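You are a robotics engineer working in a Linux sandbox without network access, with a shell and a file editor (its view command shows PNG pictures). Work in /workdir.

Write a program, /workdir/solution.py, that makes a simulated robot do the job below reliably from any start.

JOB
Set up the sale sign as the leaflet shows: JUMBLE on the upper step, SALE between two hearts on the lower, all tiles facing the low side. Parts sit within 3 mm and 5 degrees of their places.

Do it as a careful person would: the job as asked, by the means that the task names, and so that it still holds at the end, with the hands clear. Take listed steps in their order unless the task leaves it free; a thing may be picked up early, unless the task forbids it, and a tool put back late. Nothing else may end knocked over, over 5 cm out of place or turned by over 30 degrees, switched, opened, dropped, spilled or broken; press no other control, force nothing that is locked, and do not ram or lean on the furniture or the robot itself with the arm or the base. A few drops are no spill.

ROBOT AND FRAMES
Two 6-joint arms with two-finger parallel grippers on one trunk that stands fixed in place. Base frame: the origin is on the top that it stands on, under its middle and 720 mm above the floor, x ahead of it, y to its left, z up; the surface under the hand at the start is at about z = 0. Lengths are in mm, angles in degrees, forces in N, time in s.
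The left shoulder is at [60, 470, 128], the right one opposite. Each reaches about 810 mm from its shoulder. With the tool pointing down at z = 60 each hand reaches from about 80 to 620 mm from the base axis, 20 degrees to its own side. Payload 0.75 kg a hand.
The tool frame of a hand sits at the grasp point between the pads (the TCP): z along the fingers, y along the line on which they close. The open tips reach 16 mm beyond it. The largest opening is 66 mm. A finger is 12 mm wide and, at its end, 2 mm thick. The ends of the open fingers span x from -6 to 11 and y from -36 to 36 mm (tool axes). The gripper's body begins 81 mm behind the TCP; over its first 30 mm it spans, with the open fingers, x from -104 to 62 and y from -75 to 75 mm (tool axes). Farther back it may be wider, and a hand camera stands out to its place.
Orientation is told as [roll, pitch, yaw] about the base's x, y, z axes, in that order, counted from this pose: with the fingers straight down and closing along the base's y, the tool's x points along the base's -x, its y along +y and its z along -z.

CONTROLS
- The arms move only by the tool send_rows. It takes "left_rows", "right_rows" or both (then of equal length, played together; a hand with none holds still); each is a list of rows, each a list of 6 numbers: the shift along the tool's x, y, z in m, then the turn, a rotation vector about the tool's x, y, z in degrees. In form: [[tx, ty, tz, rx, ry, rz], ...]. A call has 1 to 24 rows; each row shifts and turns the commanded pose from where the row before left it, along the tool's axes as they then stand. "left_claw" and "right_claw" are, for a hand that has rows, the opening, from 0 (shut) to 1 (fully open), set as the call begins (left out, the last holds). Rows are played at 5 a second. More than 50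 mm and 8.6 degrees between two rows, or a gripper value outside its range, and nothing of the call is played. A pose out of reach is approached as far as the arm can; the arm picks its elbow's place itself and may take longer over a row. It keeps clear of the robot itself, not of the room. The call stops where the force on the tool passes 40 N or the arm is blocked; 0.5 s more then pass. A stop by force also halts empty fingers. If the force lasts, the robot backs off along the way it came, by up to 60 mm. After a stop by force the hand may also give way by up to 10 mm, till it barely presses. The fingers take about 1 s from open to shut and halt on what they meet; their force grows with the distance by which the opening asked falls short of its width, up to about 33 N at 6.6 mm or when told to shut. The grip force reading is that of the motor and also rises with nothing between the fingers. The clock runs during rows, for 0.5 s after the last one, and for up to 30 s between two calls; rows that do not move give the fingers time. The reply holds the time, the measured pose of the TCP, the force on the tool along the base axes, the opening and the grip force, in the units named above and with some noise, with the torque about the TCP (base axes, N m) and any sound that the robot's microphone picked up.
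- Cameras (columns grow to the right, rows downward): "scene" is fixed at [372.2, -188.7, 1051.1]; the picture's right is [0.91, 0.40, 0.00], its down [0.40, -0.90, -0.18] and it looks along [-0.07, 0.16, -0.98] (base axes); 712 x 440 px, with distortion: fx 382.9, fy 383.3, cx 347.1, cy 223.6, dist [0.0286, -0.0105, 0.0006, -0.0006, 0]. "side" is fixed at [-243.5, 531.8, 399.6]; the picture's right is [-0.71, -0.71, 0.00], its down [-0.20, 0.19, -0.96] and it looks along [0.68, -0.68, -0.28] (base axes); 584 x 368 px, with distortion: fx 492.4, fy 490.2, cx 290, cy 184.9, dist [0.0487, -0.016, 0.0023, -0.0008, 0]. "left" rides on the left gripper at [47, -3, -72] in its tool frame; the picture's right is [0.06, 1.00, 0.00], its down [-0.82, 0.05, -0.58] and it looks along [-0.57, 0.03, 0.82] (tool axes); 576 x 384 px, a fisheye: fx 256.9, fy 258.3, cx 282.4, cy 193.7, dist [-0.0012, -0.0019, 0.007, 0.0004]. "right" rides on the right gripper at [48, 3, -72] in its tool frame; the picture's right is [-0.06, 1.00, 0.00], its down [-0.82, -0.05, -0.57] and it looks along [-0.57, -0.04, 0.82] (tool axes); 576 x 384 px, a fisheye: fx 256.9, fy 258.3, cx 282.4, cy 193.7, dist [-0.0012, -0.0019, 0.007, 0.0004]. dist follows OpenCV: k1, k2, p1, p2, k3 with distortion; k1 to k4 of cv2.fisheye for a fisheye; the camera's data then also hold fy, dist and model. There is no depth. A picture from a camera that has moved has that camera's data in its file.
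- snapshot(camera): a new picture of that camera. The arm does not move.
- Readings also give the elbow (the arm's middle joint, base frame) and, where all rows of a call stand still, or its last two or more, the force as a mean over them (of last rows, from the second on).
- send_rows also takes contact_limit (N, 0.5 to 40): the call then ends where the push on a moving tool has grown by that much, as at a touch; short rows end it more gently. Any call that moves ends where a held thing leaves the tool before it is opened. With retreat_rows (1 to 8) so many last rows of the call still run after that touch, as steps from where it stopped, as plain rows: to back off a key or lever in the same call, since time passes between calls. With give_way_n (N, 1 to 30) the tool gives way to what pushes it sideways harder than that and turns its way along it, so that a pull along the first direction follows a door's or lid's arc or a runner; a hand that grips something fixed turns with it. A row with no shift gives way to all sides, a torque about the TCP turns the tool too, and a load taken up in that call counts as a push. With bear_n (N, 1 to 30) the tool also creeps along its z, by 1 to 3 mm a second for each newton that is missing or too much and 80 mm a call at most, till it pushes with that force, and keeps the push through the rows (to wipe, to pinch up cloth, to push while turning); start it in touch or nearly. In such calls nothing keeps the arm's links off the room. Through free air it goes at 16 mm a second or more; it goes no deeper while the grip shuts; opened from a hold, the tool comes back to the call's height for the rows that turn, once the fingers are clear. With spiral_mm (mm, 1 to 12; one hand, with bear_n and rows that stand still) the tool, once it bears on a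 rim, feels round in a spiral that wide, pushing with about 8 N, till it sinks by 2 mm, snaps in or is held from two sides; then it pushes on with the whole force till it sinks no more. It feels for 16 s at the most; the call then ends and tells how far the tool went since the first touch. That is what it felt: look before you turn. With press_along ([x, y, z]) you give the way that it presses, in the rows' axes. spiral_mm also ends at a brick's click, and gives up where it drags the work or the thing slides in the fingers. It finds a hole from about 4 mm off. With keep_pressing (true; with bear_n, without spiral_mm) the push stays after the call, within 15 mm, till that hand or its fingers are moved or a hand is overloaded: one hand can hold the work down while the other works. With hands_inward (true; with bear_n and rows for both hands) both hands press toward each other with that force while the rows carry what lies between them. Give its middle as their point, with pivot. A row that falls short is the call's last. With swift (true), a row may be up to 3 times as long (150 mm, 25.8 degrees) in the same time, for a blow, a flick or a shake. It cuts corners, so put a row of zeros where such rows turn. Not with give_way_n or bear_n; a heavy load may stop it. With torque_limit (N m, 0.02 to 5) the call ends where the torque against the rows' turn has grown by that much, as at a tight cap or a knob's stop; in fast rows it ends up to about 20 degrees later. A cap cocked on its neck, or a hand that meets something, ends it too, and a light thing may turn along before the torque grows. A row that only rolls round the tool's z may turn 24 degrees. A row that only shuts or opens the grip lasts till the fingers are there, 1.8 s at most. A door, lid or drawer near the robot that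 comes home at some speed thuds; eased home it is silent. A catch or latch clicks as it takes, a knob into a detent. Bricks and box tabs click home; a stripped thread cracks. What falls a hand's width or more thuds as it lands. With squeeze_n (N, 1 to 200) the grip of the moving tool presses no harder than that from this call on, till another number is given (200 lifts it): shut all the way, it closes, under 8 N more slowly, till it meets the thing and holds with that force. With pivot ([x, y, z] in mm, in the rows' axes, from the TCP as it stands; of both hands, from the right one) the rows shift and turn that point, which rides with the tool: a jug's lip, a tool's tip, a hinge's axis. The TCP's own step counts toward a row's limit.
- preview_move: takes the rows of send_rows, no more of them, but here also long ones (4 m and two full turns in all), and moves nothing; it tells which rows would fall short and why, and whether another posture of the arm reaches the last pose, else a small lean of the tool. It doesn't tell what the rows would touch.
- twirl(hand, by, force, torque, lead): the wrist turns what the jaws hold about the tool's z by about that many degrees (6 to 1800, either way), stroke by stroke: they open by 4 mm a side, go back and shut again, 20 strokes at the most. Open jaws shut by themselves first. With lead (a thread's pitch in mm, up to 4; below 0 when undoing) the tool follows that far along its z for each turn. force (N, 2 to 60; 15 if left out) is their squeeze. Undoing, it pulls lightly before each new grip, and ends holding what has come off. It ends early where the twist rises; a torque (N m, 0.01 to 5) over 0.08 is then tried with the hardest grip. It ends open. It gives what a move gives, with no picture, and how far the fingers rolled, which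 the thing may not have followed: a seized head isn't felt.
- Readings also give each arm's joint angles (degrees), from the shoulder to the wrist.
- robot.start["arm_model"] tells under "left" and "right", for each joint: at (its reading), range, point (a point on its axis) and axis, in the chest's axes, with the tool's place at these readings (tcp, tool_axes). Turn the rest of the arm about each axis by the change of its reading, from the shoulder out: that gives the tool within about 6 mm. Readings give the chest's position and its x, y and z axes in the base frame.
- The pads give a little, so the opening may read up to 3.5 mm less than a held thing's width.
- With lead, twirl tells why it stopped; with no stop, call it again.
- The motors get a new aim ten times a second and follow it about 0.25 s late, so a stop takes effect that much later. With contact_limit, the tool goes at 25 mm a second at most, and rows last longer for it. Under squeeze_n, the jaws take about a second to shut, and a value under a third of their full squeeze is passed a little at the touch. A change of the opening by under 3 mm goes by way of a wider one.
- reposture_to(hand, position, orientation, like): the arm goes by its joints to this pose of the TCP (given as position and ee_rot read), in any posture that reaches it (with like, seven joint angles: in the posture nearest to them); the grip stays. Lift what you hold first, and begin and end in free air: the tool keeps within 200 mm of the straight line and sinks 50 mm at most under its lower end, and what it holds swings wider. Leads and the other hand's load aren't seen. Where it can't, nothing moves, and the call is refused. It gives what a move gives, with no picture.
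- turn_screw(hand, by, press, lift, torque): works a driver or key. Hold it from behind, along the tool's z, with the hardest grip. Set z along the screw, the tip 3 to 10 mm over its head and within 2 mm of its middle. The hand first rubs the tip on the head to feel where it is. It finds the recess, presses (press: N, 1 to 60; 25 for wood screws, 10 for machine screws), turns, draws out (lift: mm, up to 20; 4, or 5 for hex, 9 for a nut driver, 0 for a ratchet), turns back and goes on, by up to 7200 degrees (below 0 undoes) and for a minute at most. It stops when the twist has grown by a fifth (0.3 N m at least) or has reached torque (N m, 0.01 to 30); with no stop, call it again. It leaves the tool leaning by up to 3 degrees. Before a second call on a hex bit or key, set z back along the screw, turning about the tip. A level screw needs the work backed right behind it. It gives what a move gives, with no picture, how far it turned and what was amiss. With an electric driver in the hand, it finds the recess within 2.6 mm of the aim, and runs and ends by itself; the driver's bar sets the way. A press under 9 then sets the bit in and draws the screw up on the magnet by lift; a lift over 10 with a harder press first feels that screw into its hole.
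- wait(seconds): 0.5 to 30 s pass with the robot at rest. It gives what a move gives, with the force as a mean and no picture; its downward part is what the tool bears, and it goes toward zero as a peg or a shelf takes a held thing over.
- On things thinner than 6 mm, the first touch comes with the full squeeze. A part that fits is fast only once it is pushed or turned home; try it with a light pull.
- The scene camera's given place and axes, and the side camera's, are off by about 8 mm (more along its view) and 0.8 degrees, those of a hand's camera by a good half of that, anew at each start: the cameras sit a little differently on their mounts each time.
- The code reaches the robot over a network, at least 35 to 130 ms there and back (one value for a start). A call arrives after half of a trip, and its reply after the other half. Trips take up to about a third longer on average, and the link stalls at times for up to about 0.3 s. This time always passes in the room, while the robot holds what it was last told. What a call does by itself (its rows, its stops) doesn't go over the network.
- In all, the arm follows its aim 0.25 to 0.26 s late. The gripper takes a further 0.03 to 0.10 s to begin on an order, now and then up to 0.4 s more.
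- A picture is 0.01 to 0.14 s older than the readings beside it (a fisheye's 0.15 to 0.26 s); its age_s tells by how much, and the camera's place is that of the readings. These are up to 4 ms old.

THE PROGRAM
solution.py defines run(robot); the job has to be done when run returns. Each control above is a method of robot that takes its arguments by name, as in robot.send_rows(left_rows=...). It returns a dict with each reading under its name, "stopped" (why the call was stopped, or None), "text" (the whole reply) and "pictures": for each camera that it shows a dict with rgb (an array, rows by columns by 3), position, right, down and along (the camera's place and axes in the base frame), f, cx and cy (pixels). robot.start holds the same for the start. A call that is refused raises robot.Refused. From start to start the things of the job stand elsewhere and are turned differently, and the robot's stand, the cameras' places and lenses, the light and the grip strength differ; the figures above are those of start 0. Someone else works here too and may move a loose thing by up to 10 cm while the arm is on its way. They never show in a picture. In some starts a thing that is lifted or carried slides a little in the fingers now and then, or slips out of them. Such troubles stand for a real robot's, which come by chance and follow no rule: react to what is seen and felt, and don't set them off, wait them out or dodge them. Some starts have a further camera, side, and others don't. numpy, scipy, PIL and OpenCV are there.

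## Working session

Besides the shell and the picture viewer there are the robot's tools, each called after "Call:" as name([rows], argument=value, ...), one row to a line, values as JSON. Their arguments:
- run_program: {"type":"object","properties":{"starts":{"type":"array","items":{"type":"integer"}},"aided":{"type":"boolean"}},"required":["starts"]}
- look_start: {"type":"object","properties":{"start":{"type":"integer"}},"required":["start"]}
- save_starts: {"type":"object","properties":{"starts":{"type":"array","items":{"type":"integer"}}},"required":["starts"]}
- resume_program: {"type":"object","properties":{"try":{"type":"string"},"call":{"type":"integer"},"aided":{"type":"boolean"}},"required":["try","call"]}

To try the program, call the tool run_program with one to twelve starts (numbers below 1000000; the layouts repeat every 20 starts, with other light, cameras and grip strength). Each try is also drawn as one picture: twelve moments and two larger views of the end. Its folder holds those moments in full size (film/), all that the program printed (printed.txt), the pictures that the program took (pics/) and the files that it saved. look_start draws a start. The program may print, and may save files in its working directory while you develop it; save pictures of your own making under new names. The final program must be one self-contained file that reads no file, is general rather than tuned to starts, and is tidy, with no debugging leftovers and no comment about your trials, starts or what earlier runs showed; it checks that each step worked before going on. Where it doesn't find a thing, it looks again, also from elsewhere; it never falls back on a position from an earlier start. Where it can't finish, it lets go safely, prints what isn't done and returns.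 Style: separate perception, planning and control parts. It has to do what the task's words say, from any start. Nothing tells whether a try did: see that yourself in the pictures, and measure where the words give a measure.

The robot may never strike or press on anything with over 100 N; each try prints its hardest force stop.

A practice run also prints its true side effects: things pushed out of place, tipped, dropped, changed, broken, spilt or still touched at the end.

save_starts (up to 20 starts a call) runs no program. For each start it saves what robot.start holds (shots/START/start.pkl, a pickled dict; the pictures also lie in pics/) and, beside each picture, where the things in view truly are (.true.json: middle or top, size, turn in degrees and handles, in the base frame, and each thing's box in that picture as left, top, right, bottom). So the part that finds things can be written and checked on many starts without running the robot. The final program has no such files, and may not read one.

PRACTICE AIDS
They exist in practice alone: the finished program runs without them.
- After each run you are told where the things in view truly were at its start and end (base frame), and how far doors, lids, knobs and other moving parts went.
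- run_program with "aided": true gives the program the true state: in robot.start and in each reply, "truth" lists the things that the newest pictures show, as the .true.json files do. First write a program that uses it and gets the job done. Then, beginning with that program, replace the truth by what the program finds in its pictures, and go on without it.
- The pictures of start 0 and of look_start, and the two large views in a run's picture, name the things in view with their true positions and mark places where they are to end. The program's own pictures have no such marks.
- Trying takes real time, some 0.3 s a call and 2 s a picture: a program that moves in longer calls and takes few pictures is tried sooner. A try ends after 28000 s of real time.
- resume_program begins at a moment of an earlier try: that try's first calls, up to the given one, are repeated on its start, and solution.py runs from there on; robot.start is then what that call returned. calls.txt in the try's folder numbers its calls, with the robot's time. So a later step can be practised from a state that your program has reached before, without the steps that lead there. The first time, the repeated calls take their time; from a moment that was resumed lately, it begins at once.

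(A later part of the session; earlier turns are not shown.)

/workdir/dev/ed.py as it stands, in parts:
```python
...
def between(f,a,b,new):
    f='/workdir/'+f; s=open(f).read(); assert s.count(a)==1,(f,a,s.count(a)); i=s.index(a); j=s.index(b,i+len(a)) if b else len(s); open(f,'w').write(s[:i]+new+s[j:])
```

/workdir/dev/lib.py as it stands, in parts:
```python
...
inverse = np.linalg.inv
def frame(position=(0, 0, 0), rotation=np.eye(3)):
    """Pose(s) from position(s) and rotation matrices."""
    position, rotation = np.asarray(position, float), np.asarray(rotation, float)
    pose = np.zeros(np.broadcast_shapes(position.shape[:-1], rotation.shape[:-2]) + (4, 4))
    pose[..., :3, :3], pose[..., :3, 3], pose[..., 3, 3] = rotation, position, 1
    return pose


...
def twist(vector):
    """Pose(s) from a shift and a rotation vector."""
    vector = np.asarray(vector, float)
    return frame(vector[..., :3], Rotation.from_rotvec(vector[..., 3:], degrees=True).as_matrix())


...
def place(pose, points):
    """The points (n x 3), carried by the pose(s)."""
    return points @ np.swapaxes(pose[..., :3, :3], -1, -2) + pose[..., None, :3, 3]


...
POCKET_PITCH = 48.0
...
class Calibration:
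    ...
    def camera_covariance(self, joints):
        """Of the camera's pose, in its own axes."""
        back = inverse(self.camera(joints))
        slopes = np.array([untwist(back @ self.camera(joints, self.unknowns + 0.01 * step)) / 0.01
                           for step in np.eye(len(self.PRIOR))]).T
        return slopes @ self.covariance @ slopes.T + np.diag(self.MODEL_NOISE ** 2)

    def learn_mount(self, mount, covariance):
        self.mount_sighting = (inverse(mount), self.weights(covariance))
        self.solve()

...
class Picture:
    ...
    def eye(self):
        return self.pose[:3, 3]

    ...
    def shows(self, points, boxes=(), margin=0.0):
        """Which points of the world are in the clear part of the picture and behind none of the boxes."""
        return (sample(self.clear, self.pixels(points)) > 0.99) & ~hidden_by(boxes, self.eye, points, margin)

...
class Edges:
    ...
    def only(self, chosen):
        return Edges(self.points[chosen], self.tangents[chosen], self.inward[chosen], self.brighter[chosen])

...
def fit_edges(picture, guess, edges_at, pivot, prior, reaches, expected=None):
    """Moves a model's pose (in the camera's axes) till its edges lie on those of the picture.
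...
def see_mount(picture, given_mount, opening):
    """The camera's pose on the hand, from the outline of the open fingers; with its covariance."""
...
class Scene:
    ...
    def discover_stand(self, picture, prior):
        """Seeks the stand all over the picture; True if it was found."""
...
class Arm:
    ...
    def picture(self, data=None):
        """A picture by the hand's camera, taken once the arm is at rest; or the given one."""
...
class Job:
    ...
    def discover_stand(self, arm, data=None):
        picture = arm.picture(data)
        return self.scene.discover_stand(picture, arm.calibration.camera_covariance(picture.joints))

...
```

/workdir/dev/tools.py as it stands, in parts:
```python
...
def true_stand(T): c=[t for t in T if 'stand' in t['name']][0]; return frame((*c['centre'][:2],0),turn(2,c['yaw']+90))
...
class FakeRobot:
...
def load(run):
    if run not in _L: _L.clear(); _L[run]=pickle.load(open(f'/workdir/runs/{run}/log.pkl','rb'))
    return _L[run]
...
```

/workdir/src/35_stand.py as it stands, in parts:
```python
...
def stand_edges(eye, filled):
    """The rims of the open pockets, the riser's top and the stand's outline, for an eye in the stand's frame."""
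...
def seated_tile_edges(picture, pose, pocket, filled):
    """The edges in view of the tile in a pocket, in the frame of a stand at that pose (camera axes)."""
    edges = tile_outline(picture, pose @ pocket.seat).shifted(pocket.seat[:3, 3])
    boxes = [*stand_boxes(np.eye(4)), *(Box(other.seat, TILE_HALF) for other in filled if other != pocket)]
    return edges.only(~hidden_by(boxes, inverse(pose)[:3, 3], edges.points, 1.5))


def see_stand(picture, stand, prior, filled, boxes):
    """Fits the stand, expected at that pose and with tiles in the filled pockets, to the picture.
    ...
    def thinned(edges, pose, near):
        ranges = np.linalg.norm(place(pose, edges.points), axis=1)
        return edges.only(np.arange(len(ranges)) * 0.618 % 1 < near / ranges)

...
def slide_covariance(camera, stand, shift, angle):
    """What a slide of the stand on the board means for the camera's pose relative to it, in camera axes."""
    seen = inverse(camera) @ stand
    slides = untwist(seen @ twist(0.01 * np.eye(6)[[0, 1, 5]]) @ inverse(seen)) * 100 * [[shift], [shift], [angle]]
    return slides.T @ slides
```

```bash
cd /workdir && cat src/70_job.py
```

```text
# ======================================================================================
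# The job
# ======================================================================================

# Hand poses in the stand's frame that show the stand from several sides and the tiles at each end.
SURVEY = {"left": [((-85, 270, 230), 0, 0), ((60, 330, 240), -90, 0), ((-90, 170, 210), -60, 15)],
          "right": [((-10, -20, 210), 90, 15), ((-60, -90, 200), 30, -10), ((60, -330, 240), 90, 0),
                    ((-85, -270, 230), 0, 0)]}
# Hand poses over the table, to the hand's own side, from which to seek the stand.
OVERVIEWS = [((330, 130, 260), 0), ((260, 200, 280), -45), ((400, 250, 260), -45), ((300, 330, 280), 0)]
OVER_ALL = 210.0      # a height of the hand at which a held tile clears the whole sign
ALL_ROUND = list(range(0, 360, 45))
TIME_ALLOWED = 4500.0       # seconds


class Job:
    def __init__(self, robot):
        self.robot = robot
        self.arms = {hand: Arm(robot, hand) for hand in ("right", "left")}
        self.scene = Scene()
        self.planner = Planner(self.scene, {hand: arm.calibration for hand, arm in self.arms.items()})
        self.surveyed = False
        self.doubted_from = None    # the camera's pose for a picture that lacked the stand, till that is cleared up
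        self.poor_views = []        # camera poses from which that proved a false alarm
        self.sought = set()     # lacking colours that a whole search did not turn up

    # ---- moving about ----

    def drive(self, arm, tool, opening=None):
        """Takes the hand to a pose by a way that keeps clear of everything known."""
        points = hand_points(max(arm.opening, opening or 0))
        if arm.tile:
            points = np.vstack([points, place(inverse(arm.grip.pose), TILE_POINTS)])
        legs = self.planner.route(arm.hand, arm.joints, tool, points, self.planner.obstacles(arm.tile))
        if legs is None:
            raise Mishap(f"no clear way for the {arm.hand} hand")
        for leg in legs:
            arm.follow(leg, opening if leg is legs[-1] else None)
        if opening and abs(arm.opening - opening) > 1.5:
            arm.set_opening(opening)

    def travel(self, arm, tool, opening=None):
        """Drives there, after the other hand has made way."""
        for other in self.arms.values():
            if other is not arm and distance(other.tool, tool) < 400:
                self.park(other)
        self.drive(arm, tool, opening)

    def park(self, arm):
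        parked = tool_pose(arm.calibration.foot[:3, 3] + [260, 0, 230], 0)
        if distance(arm.tool, parked) > 40:
            self.drive(arm, parked)

    def go_straight(self, arm, tool, step=12.0, **options):
        path = self.planner.line(arm.hand, arm.tool, tool, step)
        if path is None:
            raise Mishap(f"the {arm.hand} hand cannot reach there")
        arm.follow(path, **options)

    def rise(self, arm, height, step=12.0):
        self.go_straight(arm, raised(arm.tool, height), step)

    # ---- looking ----

    def look(self, arm, data=None):
        """A picture from the hand. Where the stand shows, it teaches the arm's calibration.

        Once the work has begun the stand may creep, so from then on its place is learnt too.
        """
        picture, calibration, scene = arm.picture(data), arm.calibration, self.scene
        held = [] if arm.tile is None else [Box(arm.held_pose, TILE_HALF + 2)]
        slide = slide_covariance(picture.pose, scene.stand, 1.0, 0.3) * self.surveyed
        fit = scene.fit_stand(picture, calibration.camera_covariance(picture.joints) + slide, held, arm.tile)
        if is_stand(fit):
            calibration.learn_camera(picture.joints, scene.stand @ inverse(fit.pose), fit.covariance + slide)
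            picture.pose = calibration.camera(picture.joints)
            picture.stand = picture.pose @ fit.pose
            if self.surveyed:
                scene.note_stand(picture, fit)
        elif is_no_stand(fit) and all(distance(picture.pose, pose) > 25 for pose in self.poor_views):
            self.doubted_from = picture.pose
        return picture

    @property
    def stand_in_doubt(self):
        return self.doubted_from is not None

    def view(self, point, bearings, slants, reach, without=None):
        """A picture of the point by whichever hand can take it; None if neither can."""
        joints = {hand: arm.joints for hand, arm in self.arms.items() if arm.tile is None}
        choice = self.planner.viewpoint(joints, point, bearings, slants, reach, without)
        if choice is None:
            return None
        arm = self.arms[choice[0]]
        self.travel(arm, choice[1], FULL_OPENING)
        return self.look(arm)

    def find_mount(self, arm):
        """Learns how the camera sits on the hand, from the fingers' outline against the table."""
        calibration = arm.calibration
        mount = see_mount(arm.picture(self.robot.start["pictures"][arm.hand]), calibration.given_mount, arm.opening)
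        for yaw in (25, -50, 25):
            if mount is None:
                self.go_straight(arm, frame(arm.tool[:3, 3], turn(2, yaw) @ arm.tool[:3, :3]))
                mount = see_mount(arm.picture(), calibration.given_mount, arm.opening)
        if mount:
            calibration.learn_mount(*mount)

    def discover_stand(self, arm, data=None):
        picture = arm.picture(data)
        return self.scene.discover_stand(picture, arm.calibration.camera_covariance(picture.joints))

    def seek_stand(self):
        """Looks for the stand from high over the table, with either hand in turn."""
        doubted_from = self.doubted_from
        for arm in self.arms.values():
            if arm.tool[2, 3] < OVER_ALL:
                self.go_straight(arm, self.planner.within_reach(arm.hand, raised(arm.tool, OVER_ALL - arm.tool[2, 3])))
        for ((x, y, z), yaw), arm in itertools.product(OVERVIEWS, self.arms.values()):
            side = 1 if arm.hand == "left" else -1
            tool = tool_pose((x, side * y, z), side * yaw)
            with suppress(Mishap):
                if self.surveyed:
                    self.travel(arm, tool, None if arm.tile else FULL_OPENING)
                else:
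                    self.go_straight(arm, tool)
                unmoved = self.surveyed and self.look(arm).stand is not None
                if unmoved or self.discover_stand(arm):
                    self.poor_views = [*self.poor_views, doubted_from] if unmoved else []
                    self.doubted_from = None
                    return
        raise GiveUp("the stand is not to be seen")

    def get_bearings(self):
        """Finds stand, board and tiles, and calibrates both arms on the way."""
        scene = self.scene
        for arm in self.arms.values():
            self.find_mount(arm)
        if not any(self.discover_stand(arm) for arm in self.arms.values()):
            self.seek_stand()
        pictures = []
        for arm in self.arms.values():
            arm.calibration.anchor = scene.stand
            pictures.append((arm, self.look(arm)))
        scene.board = board_under([picture for _, picture in pictures], scene.stand)
        for hand, views in SURVEY.items():
            arm = self.arms[hand]
            for view in views:
                try:
                    self.travel(arm, self.planner.within_reach(hand, scene.stand @ tool_pose(*view)))
                except Mishap:
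                    continue
                pictures.append((arm, self.look(arm)))
        for arm, picture in pictures:
            picture.pose = arm.calibration.camera(picture.joints)
        scene.board = board_under([picture for _, picture in pictures], scene.stand)
        for _, picture in pictures:
            scene.note_tiles(picture, picture.middle(), 230)
        scene.take_stock()
        self.surveyed = True

    def read_face(self, tile):
        """Looks at the tile's broad side, to tell its face from its back and its top from its foot."""
        normal = tile.pose[:3, 0]
        if abs(normal[2]) > 0.7:
            bearings, slants = ALL_ROUND, (15, 30)
        else:
            offsets = np.roll([0, 25, -25, 45, -45], -2 * tile.looks)
            sides = (0,) if tile.face > SURE else (0, 180)
            bearings, slants = [heading(normal) + side + offset for offset in offsets for side in sides], (45, 32)
        tile.looks += 1
        picture = self.view(tile.pose[:3, 3], bearings, slants, 190, tile)
        if picture is not None:
            self.scene.note_tiles(picture, tile.pose[:3, 3], 130, (resting(tile.pose),))

    def search(self, colour):
        """Looks over the board, the likeliest places first, till the lacking tile shows."""
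        scene = self.scene
        grid = np.array(list(itertools.product((-110, 0, 110), (-280, -140, 0, 140, 280), [BOARD_TOP + 20])))
        points, near = list(place(scene.board, grid)), scene.last_seen(colour)
        if near is None:
            points.sort(key=lambda point: -np.linalg.norm(point - scene.stand[:3, 3]))
        else:
            points.append(np.append(near[:2], BOARD_TOP + 20))
            points.sort(key=lambda point: np.linalg.norm((point - near)[:2]))
        for point in points:
            picture = self.view(point, ALL_ROUND, (15, 30), 250)
            if self.stand_in_doubt:
                return
            if picture is not None:
                spot = scene.stray_paint(picture, colour, point, 170)
                if spot is not None:
                    views = [self.view(spot, np.add([0, 30, -30], bearing), (35, 22), 200) for bearing in (0, 120, 240)]
                    scene.note_stray([picture, *filter(None, views)], colour, spot)
                scene.note_tiles(picture, point, 170, ALL_RESTS)
                if colour not in scene.lacking():
                    return
        self.sought.add(colour)

    def view_sign(self, point, offsets, slants, reach):
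        """A picture of a point of the stand's frame, from the low side."""
        stand = self.scene.stand
        return self.view(place(stand, point[None])[0], np.add(offsets, heading(stand[:, 0])), slants, reach)

    def check_seat(self, tile, picture):
        """Unless the picture or one of three more shows the tile well seated, it counts as loose again."""
        sighting = picture and self.scene.see_seated(tile, picture)
        for offsets, slants in (((0, 15, -15), (45, 35)), ((30, 50, -50), (35, 25)), ((-30, -60, 70), (25, 15))):
            if sighting and sits_well(sighting):
                return
            picture = self.view_sign(tile.pocket.seat[:3, 3] + [0, 0, 10], offsets, slants, 180)
            if self.stand_in_doubt:
                raise Mishap("the stand doesn't show where it was")
            sighting = (picture and self.scene.see_seated(tile, picture)) or sighting
        if not (sighting and sits_well(sighting)):
            print(f"{tile.pocket} doesn't sit right")
            self.scene.unseat(tile, sighting)

    def inspect(self):
        """Looks over the whole sign, two pockets of each step at a time."""
        if self.stand_in_doubt:
            self.seek_stand()
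        for along in (96, 0, -96):
            picture = self.view_sign(np.array([0, along, UPPER.top]), (0, 15, -15, 30, -30), (48, 40, 32), 210)
            for pocket in self.scene.filled_pockets():
                if abs(pocket.mouth[1] - along) < POCKET_PITCH:
                    self.check_seat(self.scene.tile_in(pocket), picture)
        return True

    # ---- handling tiles ----

    def take(self, arm, tile, grip):
        """Grips the tile and lifts it. Returns False, with nothing touched, if things aren't as they were."""
        expected = tile.pose
        self.travel(arm, raised(expected @ grip.pose, HOVER), grip.opening)
        if tile not in self.scene.note_tiles(self.look(arm), expected[:3, 3], 110, (resting(expected),)):
            self.scene.doubt(tile, 0.7)
            return False
        tool = tile.pose @ grip.pose
        cramped = self.planner.room_to_grip(tool, grip.opening, self.planner.obstacles(tile)) < 0
        if cramped or self.stand_in_doubt or angle_between(tile.pose, expected) > 20:
            return False
        arm.settle(raised(tool, HOVER), 3.0)
        self.go_straight(arm, tool)
        if distance(arm.tool, tool) < 14:
            arm.settle(tool, 3.0)
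        if distance(arm.tool, tool) > 8:
            raise Mishap("the fingers did not get round the tile")
        in_hand = inverse(tile.pose) @ arm.tool
        arm.set_opening(0)
        if not arm.spans(grip.width):
            raise Mishap(f"the fingers closed to {arm.opening} mm")
        arm.tile, arm.grip = tile, grip.slid_to(in_hand)
        self.rise(arm, 30)
        return True

    def sight_held(self, arm):
        """Looks at the held tile and corrects the grip by what shows; returns the picture."""
        picture = self.look(arm)
        fit = see_held_tile(picture, arm.calibration.mount, inverse(arm.grip.pose))
        if fit.share < 0.5 or not arm.spans(arm.grip.width):
            raise Mishap("the tile doesn't show in the fingers")
        arm.grip = replace(arm.grip, pose=inverse(arm.calibration.mount @ fit.pose))
        arm.tile.pose = arm.held_pose
        return picture

    def release(self, arm, opening):
        """Lets go and rises clear of the tile."""
        tile = arm.tile
        tile.pose, tile.precision = arm.held_pose, 0.0
        arm.set_opening(opening)
        arm.tile = None
        self.rise(arm, HOVER)

    def set_down(self, arm, goal):
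        """Lays the held tile on the board, after a look that the place is still free."""
        tile, tool = arm.tile, goal @ arm.grip.pose
        self.travel(arm, self.planner.within_reach(arm.hand, raised(frame(-25 * tool[:3, 0] * [1, 1, 0]) @ tool, 85)))
        self.scene.note_tiles(self.sight_held(arm), goal[:3, 3], 90, held=tile)
        tool = goal @ arm.grip.pose
        if self.stand_in_doubt or not self.planner.is_free(goal, arm.grip, tile):
            raise Mishap("the place for the tile is no longer free")
        self.drive(arm, raised(tool, 25))
        arm.settle(raised(tool, 25), 3.0, 1)
        self.go_straight(arm, raised(tool, -1), 7, touching=True)
        if distance(arm.tool, tool) > 9:
            raise Mishap("the tile did not get down to the board")
        self.release(arm, arm.grip.opening)
        tile.pose, tile.looks = laid_level(tile.pose), 0

    def enter(self, arm, pocket, firmness):
        """One go at the pocket; True if the tile is home. Firmness draws it harder into the corner."""
        self.travel(arm, entry_tools(self.scene.stand, pocket, arm.grip, ENTRY_LOOK)[0])
        stand = self.sight_held(arm).stand
        if self.stand_in_doubt:
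            raise Mishap("the stand doesn't show where it was")
        if self.planner.room_to_enter(arm.hand, pocket, arm.grip, self.planner.obstacles(arm.tile)) < -3:
            raise Mishap("the tile has slid too far in the fingers")
        stand = self.scene.stand if stand is None else stand

        def depth_after(rows, touching):
            joints = arm.calibration.joints(entry_tools(stand, pocket, arm.grip, rows, firmness))
            if np.isnan(joints).any():
                raise Mishap("the pocket is out of reach")
            arm.follow(joints, touching=touching)
            return -corner_place(stand, pocket, arm.held_pose)[2]

        depth_after(ENTRY_APPROACH, False)
        if depth_after(ENTRY_CATCH, True) > 0.8 and depth_after(ENTRY_HOME, True) > 11:
            return True
        self.rise(arm, 25, 6)
        return False

    def seat(self, arm, pocket):
        """Brings the held tile into its pocket, lets go and checks how it sits."""
        over_pocket = entry_tools(self.scene.stand, pocket, arm.grip, ENTRY_LOOK)[0]
        self.travel(arm, self.planner.within_reach(arm.hand, raised(over_pocket, UPPER.top + 30 - pocket.step.top)))
        self.sight_held(arm)
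        if self.stand_in_doubt:
            raise Mishap("the stand doesn't show where it was")
        if not any(self.enter(arm, pocket, firmness) for firmness in (0, 0, 1, 1.5)):
            raise Mishap("the tile did not go in")
        tile = arm.tile
        self.release(arm, SEAT_OPENING)
        tile.pose, tile.pocket = self.scene.stand @ pocket.seat, pocket
        self.check_seat(tile, self.look(arm))

    def put_aside(self, arm):
        """Lays the held tile on a free spot, upright if the grip allows."""
        for rests in ((UPRIGHT,), LYING):
            move = self.planner.move_aside(arm.tile, [(0, arm.hand, arm.grip)], rests)
            if move:
                return self.set_down(arm, move.goal)
        raise Mishap("there is no place to lay the tile down")

    def let_go(self, arm):
        """The last resort: lowers the held tile onto whatever is known to lie below it, and lets go."""
        tile, boxes = arm.tile, self.planner.obstacles(arm.tile)
        points = np.vstack([hand_points(arm.opening), place(inverse(arm.grip.pose), TILE_POINTS)])
        depth = place(arm.tool, points)[:, 2].min() - BOARD_TOP
        depth = next((down for down in np.arange(4, depth, 2)
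                      if self.planner.clearance(raised(arm.tool, -down), points, boxes) < 0), depth)
        with suppress(Mishap):
            self.go_straight(arm, raised(arm.tool, -depth), 6, touching=True)
        with suppress(Mishap):
            self.release(arm, arm.grip.opening)
        self.scene.doubt(tile, 2)

    def clear_hand(self, arm):
        """After a mishap: notes a tile that is lost, and raises a hand that is among things."""
        arm.rest()
        if arm.tile:
            arm.tile.pose = arm.held_pose
            if not arm.spans(arm.grip.width):
                self.scene.doubt(arm.tile, 2)
                arm.tile = None
        low = self.planner.clearance(arm.tool, hand_points(arm.opening), self.planner.obstacles()) < 10
        if arm.tile is None and low and arm.opening < FULL_OPENING - 8:
            arm.set_opening(arm.opening + 8)
        if arm.tile or low:
            self.rise(arm, 35, 8)

    # ---- the steps ----

    def advance(self, target):
        """The next step toward filling a pocket or a spare tile's home; False if there is none."""
        lacking = [colour for colour in self.scene.lacking() if colour not in self.sought]
        if self.stand_in_doubt:
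            self.seek_stand()
            return True
        if lacking:
            self.search(lacking[0])
            return True
        for tile in self.scene.candidates(target.colour):
            if tile.unread:
                self.read_face(tile)
                return True
            move = self.planner.next_move(tile, target)
            if move:
                arm = self.arms[move.hand]
                if self.take(arm, tile, move.grip):
                    self.seat(arm, target) if move.goal is None else self.set_down(arm, move.goal)
                return True
        return False

    def recover(self):
        """Gets both hands empty and clear."""
        for _ in range(4):
            try:
                for arm in self.arms.values():
                    self.clear_hand(arm)
                if self.stand_in_doubt:
                    self.seek_stand()
                for arm in self.arms.values():
                    if arm.tile:
                        self.put_aside(arm)
                return
            except Mishap as mishap:
                print(f"Mishap while clearing the hands: {mishap}")
        for arm in self.arms.values():
            if arm.tile:
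                self.let_go(arm)

    def attempt(self, step, *arguments):
        """The step's result; None after a mishap, which leaves both hands empty and clear."""
        if max(arm.time for arm in self.arms.values()) > TIME_ALLOWED:
            raise GiveUp("it takes too long")
        try:
            return step(*arguments)
        except Mishap as mishap:
            print(f"Mishap: {mishap}")
            self.recover()
            return None

    def fill(self, target):
        for _ in range(24):
            if self.scene.is_done(target) or self.attempt(self.advance, target) is False:
                return

    def set_up_sign(self):
        self.get_bearings()
        for _ in range(4):
            self.sought.clear()
            for target in (*POCKETS, *self.scene.homes):
                self.fill(target)
            if self.attempt(self.inspect) and not self.scene.undone():
                return
        raise GiveUp("the tries are used up")

    def withdraw(self):
        for arm in self.arms.values():
            try:
                if arm.tile:
                    self.let_go(arm)
                if self.scene.board is not None:
                    self.park(arm)
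            except (Mishap, GiveUp) as trouble:
                print(f"The {arm.hand} hand stays where it is: {trouble}")

    def work(self):
        try:
            self.set_up_sign()
            print("The sign is set up.")
        except (Mishap, GiveUp) as trouble:
            undone = [str(target) for target in self.scene.undone()]
            print(f"Giving up, since {trouble}. Not done: {'; '.join(undone) or 'the last check'}.")
        self.withdraw()


def run(robot):
    Job(robot).work()
```

```bash
cd /workdir && cat build.sh dev/ed.py dev/faults.py dev/devrun.py dev/tools.py dev/t17.py dev/t15.py
```

```text
#!/bin/bash
# builds lib.py (all parts); "final" also writes solution.py, "dev" the logging wrapper
cd /workdir; python - <<'P'
import glob
open('dev/lib.py','w').write('\n\n'.join(open(f).read() for f in sorted(glob.glob('src/*.py'))))
P
if [ "$1" = final ]; then cp dev/lib.py solution.py; fi
if [ "$1" = dev ]; then printf "import sys; sys.path.insert(0,'/workdir/dev')\nfrom devrun import run\n" > solution.py; fi
def sub(f,a,b):
    f='/workdir/'+f; s=open(f).read(); assert s.count(a)==1,(f,a,s.count(a)); open(f,'w').write(s.replace(a,b))
def between(f,a,b,new):
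    f='/workdir/'+f; s=open(f).read(); assert s.count(a)==1,(f,a,s.count(a)); i=s.index(a); j=s.index(b,i+len(a)) if b else len(s); open(f,'w').write(s[:i]+new+s[j:])
"""dev only: makes the program's own mishaps (drops, wrong beliefs) to exercise its recovery"""
from tools import *
import lib
CFG=json.load(open('/workdir/dev/faults.json'))
def install(log,fmt,RB):
    rng=np.random.default_rng(int(np.asarray(RB.start['pictures']['left']['rgb'],np.int64).sum())+CFG.get('seed',0))
    RB.limit=CFG['limit']; S=dict(due=None,takes=0,last=-9,stand=rng.integers(*CFG['stand_at']) if rng.random()<CFG['stand'] else -1,drops=0)
    take=Job.take
    def take2(j,arm,tile,grip):
        S['takes']+=1; S['due']=None
        r=take(j,arm,tile,grip)
        if r and not tile.fallen and S['takes']-S['last']>1 and S['takes']>CFG.get('from',0) and S['drops']<CFG.get('drops',9) and rng.random()<CFG['drop']: S['due']=rng.integers(0,4); S['last']=S['takes']
        return r
    Job.take=take2
    follow=Arm.follow
    def follow2(a,path,opening=None,touching=False):
        if a.tile and S['due'] is not None and not touching and len(path)>2:
            S['due']-=1
            if S['due']<0:
                S['due']=None; S['drops']+=1; k=rng.integers(1,len(path)-1)
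                follow(a,path[:k]); log('FAULT drop',a.tile.colour,'at',fmt(a.held_pose[:3,3])); follow(a,path[k:k+1],a.grip.width+8); a.set_opening(a.grip.width+8); a.set_opening(0)
                raise Mishap('(injected) it left the tool')
        return follow(a,path,opening,touching)
    Arm.follow=follow2
    adv=Job.advance
    def adv2(j,target):
        sc=j.scene; c=sc.candidates(target.colour)
        if S['takes']==S['stand']:
            S['stand']=-1
            for _ in range(200):
                a=rng.uniform(0,2*np.pi); d=rng.uniform(30,100); new=frame((d*np.cos(a),d*np.sin(a),0))@sc.stand@frame(rotation=turn(2,rng.uniform(-15,15)))
                if all(b.clearance(place(t.pose,TILE_POINTS)).min()>10 for b in stand_boxes(new) for t in sc.loose_tiles()):
                    log('FAULT stand believed at',fmt(new[:2,3]),'not',fmt(sc.stand[:2,3])); sc.move_stand(new); break
        elif c and not c[0].fallen and S['takes']-S['last']>1 and rng.random()<CFG['move']:
            t=c[0] if rng.random()<.7 else sc.loose_tiles()[rng.integers(len(sc.loose_tiles()))]; S['last']=S['takes']
            for _ in range(200):
                a=rng.uniform(0,2*np.pi); d=rng.uniform(15,100); new=frame((d*np.cos(a),d*np.sin(a),0))@t.pose@frame(rotation=turn(2,rng.uniform(-40,40)))
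                if j.planner.clearance(new,TILE_POINTS,[b for b in j.planner.obstacles(t)])>8:
                    log('FAULT',t.colour,'believed at',fmt(new[:2,3]),'not',fmt(t.pose[:2,3])); t.pose=new; break
        return adv(j,target)
    Job.advance=adv2
"""dev wrapper: runs lib.Job with diagnostics written to out.txt"""
import sys; sys.path.insert(0,'/workdir/dev')
import lib, traceback, builtins
from tools import *
from rec import Rec
F=None; RB=None
def log(*a): F.write(f'{RB.t:5.0f} '+' '.join(str(x) for x in a)+'\n'); F.flush()
def fmt(v): return ' '.join(f'{x:.1f}' for x in v)
def wrap(cls,name,before=None,after=None):
    f=getattr(cls,name)
    def g(self,*a,**k):
        if before: before(self,*a,**k)
        r=f(self,*a,**k)
        if after: after(self,r,*a,**k)
        return r
    setattr(cls,name,g)
def snap(j): RB.mark('state',n=sum(e[0]=='snapshot' for e in RB.log),state=pickle.dumps((j.scene,{h:(a.calibration,a.joints,a.opening,a.grip,a.tile and j.scene.tiles.index(a.tile)) for h,a in j.arms.items()})))
def install():
    lib.print=lambda *a: (log('PRINT',*a),builtins.print(*a))
    wrap(Job,'get_bearings',after=lambda j,r: (log('bearings',len(j.scene.tiles),'tiles',[len(a.calibration.sightings) for a in j.arms.values()],' '.join(f'{t.colour[:3]}:{t.trust:.1f}/{t.face:.1f}' for t in j.scene.tiles)),setattr(j,'stand0',j.scene.stand)))
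    wrap(Arm,'rest',after=lambda a,r: snap(JOB))
    def ini(j,r,*a):
        global JOB; JOB=j
    wrap(Job,'__init__',after=ini)
    def tk(j,arm,tile,grip): j._p=tile.pose
    wrap(Job,'take',before=tk,after=lambda j,r,arm,tile,grip: log('take',arm.hand,tile.colour,r,f'w{grip.width:.0f}/{arm.opening} moved',fmt(untwist(inverse(j._p)@tile.pose)[[0,1,5]]),'at',fmt(tile.pose[:3,3]),'off',fmt(untwist(inverse(grip.pose)@arm.grip.pose)[[0,2,4]]) if r else ''))
    def sh(j,arm): j._g=arm.grip.pose
    wrap(Job,'sight_held',before=sh,after=lambda j,p,arm: log('  held',fmt(untwist(inverse(j._g)@arm.grip.pose)[[0,2,4]]),f'stand {p.last_fit.matched}/{p.last_fit.tried}',fmt(untwist(inverse(j.stand0)@j.scene.stand)[[0,1,5]]),'local',fmt(untwist(inverse(j.scene.stand)@p.stand)[:3]) if p.stand is not None else ''))
    cp=lib.corner_place; lib.corner_place=lambda *a: (log('  corner',fmt(cp(*a))),cp(*a))[1]
    wrap(Job,'read_face',after=lambda j,r,t: log('read_face',t.colour,f'{t.face:.1f} {t.top:.1f}'))
    wrap(Job,'search',before=lambda j,c: log('search',c,j.scene.last_seen(c)),after=lambda j,r,c: log('  lacking',j.scene.lacking()))
    def told(s,c): return ' | '.join(f"{fmt(t['centre'])} size {fmt(t['size'])}" for t in RB.truth or [] if t['name'].startswith(c.replace('white','heart')))
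    wrap(Scene,'note_stray',after=lambda s,r,ps,c,spot: log('  stray',c,len(ps),'spot',fmt(spot),'truth',told(s,c)))
    wrap(Scene,'add',after=lambda s,t,g: JOB.surveyed and log('  add',t.colour,fmt(t.pose[:3,3]),'up',fmt(t.pose[2,:3]),f'q{g.quality:.2f} face {t.face:.1f} top {t.top:.1f}'))
    wrap(Job,'seek_stand',before=lambda j: log('seek_stand'),after=lambda j,r: log('  stand',fmt(j.scene.stand[:2,3])))
    wrap(Job,'set_down',after=lambda j,r,arm,g: log('set_down',fmt(g[:3,3])))
    wrap(Scene,'see_seated',after=lambda s,r,t,p: log('  sits',t.pocket.letter,r and sits_well(r),r and f'{r.quality:.2f} {fmt(untwist(r.pose))} glyph {r.face:.1f} {r.top:.1f}',f'stand {p.last_fit.matched}/{p.last_fit.tried}'))
def run(robot,main=None):
    global F,RB
    F=open('out.txt','w'); RB=Rec(robot); install()
    import os
    if os.path.exists('/workdir/dev/faults.json'):
        import faults; faults.install(log,fmt,RB)
    try: (main or lib.run)(RB)
    except Exception: traceback.print_exc(file=F); print('EXCEPTION')
    RB.save(); F.close()
import sys,pickle,json,time; sys.path.insert(0,'/workdir/dev')
from lib import *
np.set_printoptions(linewidth=200,suppress=True,precision=2)
def truth(s):
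    th={}
    for c in['scene','left','right','side']:
        for t in json.load(open(f'/workdir/shots/{s%20}/pics/000_{c}.true.json'))['things']: th[(t['name'],tuple(t['centre']))]=t
    return list(th.values())
def true_stand(T): c=[t for t in T if 'stand' in t['name']][0]; return frame((*c['centre'][:2],0),turn(2,c['yaw']+90))
def true_tiles(T): return [(t['name'].split()[0].replace('heart','white'),frame(t['centre'],turn(2,t['yaw']+90))) for t in T if 'tile' in t['name']]
def start(s): return pickle.load(open(f'/workdir/shots/{s}/start.pkl','rb'))
def canvas(p,sc=1,mask=True):
    im=p.rgb[...,::-1].copy()
    if mask: im[p.clear==0]=im[p.clear==0]*.6+(60,0,0)
    return cv2.resize(im.astype(np.uint8),None,fx=sc,fy=sc,interpolation=cv2.INTER_CUBIC)
def dots(im,uv,sc=1,col=(0,255,0)):
    for u in uv: cv2.circle(im,tuple(np.round(((u+.5)*sc-.5)*16).astype(int)),12,col,-1,cv2.LINE_AA,4)
def wire(im,p,T,half,sc=1,col=(0,255,0)):
    C=np.array(list(itertools.product((-1,1),repeat=3)))
    for a,b in itertools.combinations(C,2):
        if abs(a-b).sum()==2:
            uv=(p.pixels(place(T,np.linspace(a*half,b*half,8)))+.5)*sc-.5; cv2.polylines(im,[np.round(uv*16).astype(np.int32)],False,col,1,cv2.LINE_AA,4)
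def sheet(ims,n,name='/workdir/m1.png'):
    h=max(i.shape[0] for i in ims); w=max(i.shape[1] for i in ims); ims=[np.pad(i,((0,h-i.shape[0]),(0,w-i.shape[1]),(0,0))) for i in ims]
    ims=ims+[np.zeros_like(ims[0])]*((-len(ims))%n); cv2.imwrite(name,np.vstack([np.hstack(ims[i:i+n]) for i in range(0,len(ims),n)]))
def loadset(name='set1'):
    for s,h,i,p in pickle.load(open(f'/workdir/dev/{name}.pkl','rb')):
        q=Picture.__new__(Picture); q.__dict__.update(p.__dict__); q.rgb=p.rgb.astype(np.float32); q.clear=p.clear.astype(np.float32); yield s,h,i,q
import lib as _lib
_fs=Scene.fit_stand
def _fit_stand(s,p,*a,**k): p.last_fit=_fs(s,p,*a,**k); return p.last_fit
Scene.fit_stand=_fit_stand
class FakeRobot:
    def __init__(s,start): s.start=start
_L={}
def load(run):
    if run not in _L: _L.clear(); _L[run]=pickle.load(open(f'/workdir/runs/{run}/log.pkl','rb'))
    return _L[run]
def replay(run,only=None):
    """yields (index, time, job, arm, picture data, truth) for every snapshot of a logged run"""
    L=load(run); n=0; t=0; state=None
    for i,(name,kw,r) in enumerate(L):
        if r and 't' in r: t=r['t']
        if name=='mark:state': state=kw['state']
        if name=='snapshot':
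            n+=1; hand=kw['camera']
            if hand not in('left','right') or (only and not only(n,t)): continue
            j=Job(FakeRobot(L[0][2])); sc,arms=pickle.loads(state); j.scene=sc; sc.__dict__.setdefault("homes",[]); j.surveyed=len(sc.tiles)>0
            for h,(c,q,o,g,ti) in arms.items():
                a=j.arms[h]; a.calibration,a.joints,a.opening,a.grip=c,q,o,g; a.tile=None if ti is None else sc.tiles[ti]
            j.planner=Planner(sc,{h:a.calibration for h,a in j.arms.items()})
            tr=r.get('truth') or next((e[2]['truth'] for e in L[i:] if e[2] and e[2].get('truth')),None)
            yield n,t,j,j.arms[hand],r['pictures'][hand],tr
def at(run,t):
    """the last snapshot at or before that time"""
    return list(replay(run,lambda n,tt: t-25<tt<=t+.6))[-1]
from tools import *
run=sys.argv[1]; L=load(run); st=L[0][2]; j=Job(FakeRobot(st)); T=true_stand(st['truth']); ims=[]
for arm in j.arms.values():
    d=st['pictures'][arm.hand]; c=arm.calibration; m=see_mount(arm.picture(d),c.given_mount,arm.opening); c.learn_mount(*m)
    p=arm.picture(d); prior=c.camera_covariance(p.joints)
    for rough in rough_stands(p):
        print(arm.hand,'rough',rough[:2,3],heading(rough[:,0]),'true',T[:2,3])
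        for k in (-1,0,1):
          for yaw in (0,180):
            r=rough@frame((0,48*k,0),turn(2,yaw)); fit=see_stand(p,r,prior+slide_covariance(p.pose,r,12,2),[],()); s=levelled(p.pose@fit.pose,p.eye)
            print('   ',k,yaw,fit.matched,fit.tried,f'{fit.share:.2f} cross {crosswise_hits(fit).sum()}/{len(crosswise_hits(fit))}',s[:2,3],f'{heading(s[:,0]):.1f}')
    j.scene.discover_stand(p,prior); fit=j.scene.fit_stand(p,prior); im=canvas(p,1.3,False); uv=p.project(place(fit.pose,fit.edges.points)); dots(im,uv[fit.hits],1.3,(255,255,0)); dots(im,uv[~fit.hits],1.3,(0,0,255)); ims.append(im)
sheet(ims,2)
# state at the last rest before a time: why no route?
from tools import *
def state(run,T):
    L=load(run); t=0
    for i,(name,kw,r) in enumerate(L):
        if r and 't' in r: t=r['t']
        if t>T: break
        if name=='mark:state': st=kw['state']; tt=t
    j=Job(FakeRobot(L[0][2])); sc,arms=pickle.loads(st); j.scene=sc; j.surveyed=True
    for h,(c,q,o,g,ti) in arms.items():
        a=j.arms[h]; a.calibration,a.joints,a.opening,a.grip=c,q,o,g; a.tile=None if ti is None else sc.tiles[ti]
    j.planner=Planner(sc,{h:a.calibration for h,a in j.arms.items()}); return tt,j
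if __name__=='__main__':
  for a in sys.argv[1:]:
    run,T,hand=a.split(':'); t,j=state(run,float(T)); arm=j.arms[hand]; P=j.planner; c=arm.calibration
    print('==',a,t,'joints',arm.joints,'tcp',arm.tool[:3,3],'z',arm.tool[:3,2],'x',arm.tool[:3,0],arm.opening,arm.tile and arm.held_pose[:3,3])
    pts=hand_points(arm.opening); boxes=P.obstacles(arm.tile)
    print('  roundtrip',c.joints(arm.tool),'clear',[(b.pose[:3,3].round(),round(P.clearance(arm.tool,pts,[b]))) for b in boxes if P.clearance(arm.tool,pts,[b])<10])
    for h in (0,125,175,225):
        up=P.lifted(hand,arm.tool,h); l=None if up is None else P.line(hand,arm.tool,c.tool(up))
        print('  ',h,up,None if l is None else P.clearance(c.tool(l),pts,boxes))
```

```bash
cd /workdir && cat dev/lag6.py; cat dev/t6.py; cat dev/flt.sh dev/summ.sh; ls runs | tr '\n' ' '; df -h /workdir | tail -1
```

```text
from tools import *
import glob,os
A=np.load('lags.npy'); names=[os.path.basename(d) for d in sorted(glob.glob('/workdir/runs/01[01]_start*'))]
r=np.radians; S={}
for ri in range(12):
    st=pickle.load(open(f'/workdir/runs/{names[ri]}/log.pkl','rb'))[0][2]
    for hi,h in enumerate(('left','right')): S[ri,hi]=(Kinematics(st,h),tool_reading(st,h))
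def model(K,q,p):
    load=np.sin(r(q[:,1]+11.2))+.65*np.sin(r(q[:,1]+q[:,2])); o=0*load
    return np.c_[o,p[0]*load,o+p[1],o,o+p[2],o],np.c_[o+p[3],p[4]+p[5]*load,o+p[6],o+p[7],o+p[8],o+p[9]]
def evaluate(p,gain,old=False,full=False):
    E=[];J=[]
    for (ri,hi),(K,c0) in S.items():
        B=A[(A[:,0]==ri)&(A[:,1]==hi)]; q,lag,moved,last=[B[:,3+6*i:9+6*i] for i in range(4)]; sg=np.sign(moved); m=(abs(moved)>.6)&(last*sg>.3)&(B[:,2:3]>95)
        if old: pred=np.where(sg>0,[-0.15, -0.45, -0.6, -0.15, -0.1, -0.3], [0.12, 1.4, 0.3, 0.15, 0.4, 0.25])
        else:
            q0=K.joints(c0); a0=K.tool(q0-p[10]*model(K,q0[None],p)[0][0]); lag=q-K.joints(a0@inverse(c0)@K.tool(q-lag)); G,F=model(K,q,p); pred=G-sg*F
        e=np.nan_to_num(np.where(m,lag-pred,0)); off=np.zeros((2,6))
        if gain:
          for i in range(len(e)):
            e[i]=np.where(m[i],e[i]-np.where(sg[i]>0,*off),0); off+=gain*np.clip(e[i],-1,1)*np.array([sg[i]>0,sg[i]<0])
        J.append(np.where(m,e,np.nan)); k=m[:,1]|m[:,2]; E.append(np.linalg.norm((K.tool(q+e)-K.tool(q))[k,:3,3],axis=1))
    E=np.concatenate(E); J=np.vstack(J)
    return (np.percentile(E,[50,90,99]),1.48*np.nanmedian(abs(J),0)) if full else np.nan_to_num(J).ravel()
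p=least_squares(lambda p:evaluate(p,0),[1.03,.3,.05,.2,.5,.57,.5,.14,.29,.24,.7],loss='soft_l1',f_scale=.25).x; print(p)
print('old',evaluate(p,.5,True,True))
for g in (0,.1,.2,.35,.5): print(g,evaluate(p,g,False,True))
# sequential replay with carried calibration and stand: drift, shares, seat checks
from tools import *
for run in sys.argv[1:]:
    cal=None; rows=[]; seats=[]; t0=time.time()
    for n,t,j,arm,d,tr in replay(run,lambda n,t:t<(712 if run=='009_start8' else 740)):
        if j.scene.stand is None: continue
        if cal is None:
            if not all(np.allclose(a.calibration.anchor,j.scene.stand) or True for a in j.arms.values()): continue
            cal={h:a.calibration for h,a in j.arms.items()}; stand=st0=j.scene.stand
            for c in cal.values(): c.anchor=stand
        for h,a in j.arms.items(): a.calibration=cal[h]
        j.scene.move_stand(stand); p=j.look(arm,d); stand=j.scene.stand; f=p.last_fit
        cw=crosswise_hits(f)
        rows.append((t,f.matched,f.tried,is_stand(f),is_no_stand(f),*untwist(inverse(st0)@stand)[[0,1,5]],cw.mean() if len(cw) else 1))
        if arm.tile is None and 20<arm.opening<30:
            x=j.scene.tile_in(j.scene.filled_pockets()[-1]); r=j.scene.see_seated(x,p); seats.append((bool(r and sits_well(r)),r is None,r.quality if r else 1,*(untwist(r.pose) if r else np.zeros(6))))
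        if len(j.scene.filled_pockets())>=8 and arm.tile is None and arm.opening>60:
            for x in list(j.scene.tiles):
                if x.pocket and abs((inverse(stand)@frame(p.middle()))[1,3]-x.pocket.mouth[1])<50:
                    k=x.pocket; r=j.scene.see_seated(x,p); seats.append((bool(r and sits_well(r)),r is None,r.quality if r else 1,*(untwist(r.pose) if r else np.zeros(6))))
    a=np.array(rows,float); big=a[:,2]>60; s=np.array(seats,float)
    print(run,len(a),f'{(time.time()-t0)/len(a):.2f}s; not stand {(~a[big,3].astype(bool)).sum()} no_stand {a[:,4].sum()} share pct',np.percentile(a[big,1]/a[big,2],[0,5,50]),'max drift',np.abs(a[:,5:8]).max(0),'end',a[-1,5:8])
    print('   seats',len(s),'ok',s[:,0].sum(),'none',s[:,1].sum(),'share',np.percentile(s[:,2],[0,50]),'max',np.abs(s[:,3:]).max(0),flush=True)
    for r in a[big&(a[:,3]==0)]: print('     ',r)
#!/bin/bash
# condensed log of a run: flt.sh 011_start44 [from] [to]
grep -v -E "corner|sits .* True|bearings" /workdir/runs/$1/out.txt | awk -v a=${2:-0} -v b=${3:-99999} '$1>=a && $1<=b' | sed -E 's/ stand [0-9]+\/[0-9]+.*//; s/ size [0-9. ]+//g; s/([0-9])\.[0-9]( |$)/\1\2/g; s/PRINT Mishap//' | grep -v "^ *[0-9]* *held" | awk '{k=$0; sub(/^ *[0-9]+ /,"",k); if(k==p){n++}else{if(n)print "      x"n; n=0; print} p=k}' | cut -c1-140
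#!/bin/bash
# anomalies in the logs of a batch
for d in /workdir/runs/$1_start*; do f=$d/out.txt
echo "== $(basename $d) $(grep bearings $f | cut -c1-32) entries $(( $(grep -c corner $f) )) faces $(grep -c read_face $f) setdowns $(grep -c set_down $f) end $(tail -1 $f | cut -c1-40)"
grep -E "PRINT|False|None|search|seek|Error" $f | grep -v "sign is set" | cut -c1-130 | head -${2:-8}
grep held $f | awk '{ if ($3>4||$3<-4||$4>6||$4<-5||$5>5||$5<-5) printf " slide@%s(%s %s %s)",$1,$3,$4,$5}'; grep "take.*True" $f | awk '{ if ($8>3||$8<-3||$9>3||$9<-3||$10>4||$10<-4) printf " moved@%s(%s %s %s)",$1,$8,$9,$10}'; echo
done | grep -v '^$'
002_start5 003_start0 004_start4 004_start6 004_start7 005_start12 005_start4 006_start12 006_start4 006_start9 007_start0 007_start11 007_start4 008_start0 008_start1 008_start11 008_start2 008_start3 008_start4 009_start10 009_start14 009_start17 009_start18 009_start5 009_start8 010_start26 010_start27 010_start29 010_start32 010_start33 010_start35 010_start36 010_start39 010_start40 010_start41 010_start42 010_start43 011_start44 011_start45 011_start46 011_start47 011_start48 011_start49 011_start50 011_start51 011_start53 011_start55 011_start56 011_start59 /dev/vda        252G  6.1G   76G   8% /
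```

```bash
cd /workdir/dev && cat > t18.py <<'E'
from tools import *
import glob,os,re,collections
C=collections.Counter(); ex={}
for d in sorted(glob.glob('/workdir/runs/011_start*')):
    L=load(os.path.basename(d))
    for name,kw,r in L:
        if r and 'text' in r and name!='start':
            for line in r['text'].split('\n'):
                if re.match(r'^(t:|left_|right_|chest)',line): continue
                k=re.sub(r'[-\d.]+','#',line)[:150]; C[name,k]+=1; ex[name,k]=(os.path.basename(d),r.get('t'),r.get('stopped'),line[:300])
for k,n in C.most_common(30): print(n,ex[k])
E
python t18.py; cat rec.py
```

```text
2106 ('011_start59', 650.1, None, "right joints allow a turn about the tool's z of: [270.0, -70.0]")
958 ('011_start59', 582.1, None, "left joints allow a turn about the tool's z of: [170.0, -170.0]")
735 ('011_start59', None, None, 'taken')
33 ('011_start46', 650.3, None, 'stops so far: 1, the hardest at 41 N')
13 ('011_start46', 641.4, None, 'stops so far: 1, the hardest at 41 N')
12 ('011_start56', 324.5, None, 'heard: thud')
6 ('011_start55', 249.2, None, 'right hand out of reach, approached as far as the arm can: row 5 (row 5: joint 5 at its end (1 is at the shoulder); short by 8.0 mm and 1.0 degrees)')
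1 ('011_start44', 211.8, None, 'heard: thud, thud')
1 ('011_start46', 539.8, 'stopped in row 1 (right hand): the force on the tool passed its limit at 41 N (the readings are from after the stop); the commanded pose is now the measured one', 'stopped in row 1 (right hand): the force on the tool passed its limit at 41 N (the readings are from after the stop); the commanded pose is now the measured one')
"""dev only: records calls, and prints against the truth"""
import pickle, time, numpy as np
class Rec:
    def __init__(s,robot): s.robot=robot; s.start=robot.start; s.Refused=robot.Refused; s.log=[('start',None,robot.start)]; s.truth=robot.start.get('truth'); s.t=0; s.last=None; s.limit=1200
    def __getattr__(s,n):
        def f(**k):
            r=getattr(s.robot,n)(**k); s.log.append((n,k,r))
            if 't' in r: s.t=r['t']; s.last=r
            if s.t>s.limit: raise TimeoutError('dev time limit')
            if r.get('truth'): s.truth=r['truth']
            return r
        return f
    def mark(s,name,**k): s.log.append(('mark:'+name,k,None))
    def save(s): pickle.dump(s.log,open('log.pkl','wb'))
```

```bash
cd /workdir && cp -r src dev/src_011 && PYTHONPATH=dev python - <<'E'
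from ed import *
between('src/35_stand.py','''    guess = twist(change) @ expected
    edges = thinned''','def crosswise_hits','''
    def fit_at(shift):
        guess = twist(change) @ expected @ shift
        edges = thinned(stand_edges(inverse(guess)[:3, 3], filled), guess, 130)
        for pocket in filled:
            edges += thinned(seated_tile_edges(picture, guess, pocket, filled), guess, 80)
        return fit_edges(picture, guess,
                         lambda pose: edges.only(picture.shows(place(picture.pose @ pose, edges.points), boxes, 1.5)),
                         np.eye(4), prior, (4, 3, 2, 2), expected=expected @ shift)

    fit = fit_at(np.eye(4))
    if 0.3 < fit.share < 0.88:      # it may be off by just one pocket
        for other in [fit_at(frame((0, side * POCKET_PITCH, 0))) for side in (-1, 1)]:
            if other.share > max(fit.share + 0.08, 0.75) and other.matched > 0.9 * fit.matched:
                fit = other
    return fit


''')
E
./build.sh; cd dev; cat > t19.py <<'E'
# discovery with forced aliases, on start pictures
from tools import *
import glob,os
def starts():
    for d in sorted(glob.glob('/workdir/runs/01[01]_start*')):
        st=load(os.path.basename(d))[0][2]; yield os.path.basename(d),st,true_stand(st['truth'])
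for name,st,T in starts():
    j=Job(FakeRobot(st)); out=[]
    for arm in j.arms.values():
        d=st['pictures'][arm.hand]; c=arm.calibration; m=see_mount(arm.picture(d),c.given_mount,arm.opening)
        if m: c.learn_mount(*m)
        p=arm.picture(d); prior=c.camera_covariance(p.joints); ok=j.scene.discover_stand(p,prior)
        if not ok: out.append(f'{arm.hand} none'); continue
        s0=j.scene.stand; fit=see_stand(p,s0,prior,[],()); cam=inverse(fit.pose)
        o=f'{arm.hand} {(s0[:2,3]-T[:2,3]).round()} {fit.matched}/{fit.tried}'
        for k in (-48,48,-24,24):
            r=s0@frame((0,k,0)); f=see_stand(p,r,prior+slide_covariance(p.pose,r,12,2),[],()); o+=f' | {(inverse(fit.pose)@f.pose)[1,3]:.0f} {f.share:.2f}'
        out.append(o)
    print(name[4:],'   '.join(out),flush=True)
E
time python t19.py
```

```text
start26 right [ 6. -5.] 335/359 | 0 0.94 | -0 0.93 | 0 0.93 | -0 0.93   left [2. 3.] 247/274 | 0 0.90 | -0 0.90 | 0 0.90 | -0 0.90
start27 right [  1. -11.] 264/267 | 0 0.99 | -0 0.99 | 0 0.99 | -0 0.99   left [20. 10.] 142/152 | 0 0.94 | -0 0.93 | 0 0.93 | -0 0.94
start29 right [ 3. -2.] 294/296 | 0 0.99 | -0 0.99 | 0 0.99 | -0 0.99   left [6. 7.] 266/299 | -0 0.89 | -0 0.89 | 0 0.89 | -0 0.89
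start32 right [ 3. -3.] 355/399 | 0 0.89 | -0 0.89 | 0 0.89 | -0 0.89   left [5. 4.] 272/272 | 0 1.00 | -0 1.00 | 0 1.00 | -0 1.00
start33 right [ 0. -0.] 328/335 | 0 0.98 | -0 0.98 | 0 0.98 | -0 0.98   left [-3. -1.] 236/244 | -0 0.97 | -0 0.97 | 0 0.98 | -0 0.98
start35 right [ 5. -2.] 292/297 | 0 0.98 | -0 0.98 | 0 0.98 | -0 0.98   left [7. 3.] 289/293 | 0 0.99 | -0 0.99 | 0 0.99 | -0 0.99
start36 right [ 4. -1.] 398/409 | 0 0.98 | -0 0.98 | 0 0.98 | -0 0.98   left [ 6. -0.] 291/298 | 0 0.98 | -0 0.98 | 0 0.98 | -0 0.98
start39 right [  5. -10.] 318/329 | 0 0.96 | -0 0.96 | 0 0.96 | -0 0.96   left [-5. -4.] 179/189 | -47 0.91 | -0 0.95 | 0 0.95 | -0 0.95
start40 right [ 3. -1.] 345/353 | 0 0.97 | 0 0.97 | 0 0.97 | 0 0.97   left [-18.  -0.] 232/233 | 0 0.98 | -0 1.00 | 0 0.99 | -0 1.00
start41 right [ 4. -4.] 402/409 | 0 0.98 | -0 0.98 | 0 0.99 | -0 0.98   left [10. -0.] 300/307 | 0 0.98 | 0 0.98 | 0 0.98 | -0 0.98
start42 right [ 1. -4.] 268/274 | 0 0.98 | -0 0.97 | 0 0.97 | -0 0.98   left [-8. -3.] 218/248 | 0 0.88 | -0 0.87 | 0 0.88 | -0 0.88
start43 right [3. 1.] 315/321 | 0 0.98 | -0 0.98 | 0 0.98 | -0 0.98   left [-8. -1.] 270/308 | 0 0.88 | -0 0.88 | 0 0.88 | -0 0.88
start44 right [-0.  3.] 295/342 | 0 0.86 | -0 0.87 | 0 0.86 | -0 0.86   left [9. 4.] 264/280 | -0 0.94 | -0 0.95 | 0 0.94 | -0 0.94
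start45 right [-3. -0.] 263/288 | 0 0.91 | -0 0.92 | 0 0.91 | -0 0.91   left [-8.  6.] 285/294 | 0 0.96 | -0 0.98 | 0 0.97 | -0 0.98
start46 right [ 5. -6.] 296/313 | 0 0.95 | -0 0.95 | 0 0.95 | -0 0.95   left [2. 3.] 264/270 | -0 0.98 | -0 0.97 | -0 0.97 | -0 0.97
start47 right [  2. -10.] 350/371 | 0 0.94 | 0 0.95 | 0 0.95 | -0 0.94   left [22.  5.] 234/256 | 0 0.91 | -0 0.92 | 0 0.91 | -0 0.91
start48 right [ 6. -1.] 314/326 | 0 0.96 | -0 0.96 | 0 0.96 | -0 0.96   left [-11.  -4.] 195/217 | 0 0.90 | -0 0.90 | 0 0.90 | -0 0.90
start49 right [ 6. -3.] 319/331 | 0 0.97 | -0 0.96 | 0 0.97 | -0 0.96   left [16.  4.] 246/259 | 0 0.95 | -0 0.95 | -0 0.95 | -0 0.95
start50 right [-1. -2.] 344/360 | 0 0.95 | -0 0.95 | -0 0.95 | -0 0.96   left [-7. -3.] 259/265 | 0 0.98 | -0 0.98 | 0 0.98 | -0 0.97
start51 right [ 6. -7.] 302/307 | -0 0.98 | -0 0.98 | 0 0.98 | -0 0.98   left [6. 0.] 209/227 | 0 0.92 | -0 0.91 | 0 0.92 | -0 0.92
start53 right [-1. -3.] 263/266 | -48 0.90 | -0 0.98 | 0 0.99 | -0 0.98   left [-8.  1.] 245/272 | -0 0.91 | -0 0.90 | -0 0.90 | -0 0.90
start55 right [ 5. -2.] 289/298 | 0 0.97 | -0 0.97 | -0 0.97 | -0 0.97   left [4. 3.] 271/281 | 0 0.96 | -0 0.97 | 0 0.95 | 0 0.96
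start56 right [8. 1.] 395/408 | -0 0.98 | -0 0.97 | 0 0.97 | -0 0.97   left [ 2. -1.] 291/293 | 0 0.99 | -0 0.99 | 0 0.99 | 0 0.99
start59 right [ 12. -14.] 320/338 | 0 0.94 | -0 0.95 | 0 0.95 | -0 0.95   left [-4. -3.] 245/248 | 0 0.99 | -0 0.99 | -0 0.99 | -0 0.99
real	1m19.730s
user	1m17.334s
sys	0m4.732s
```

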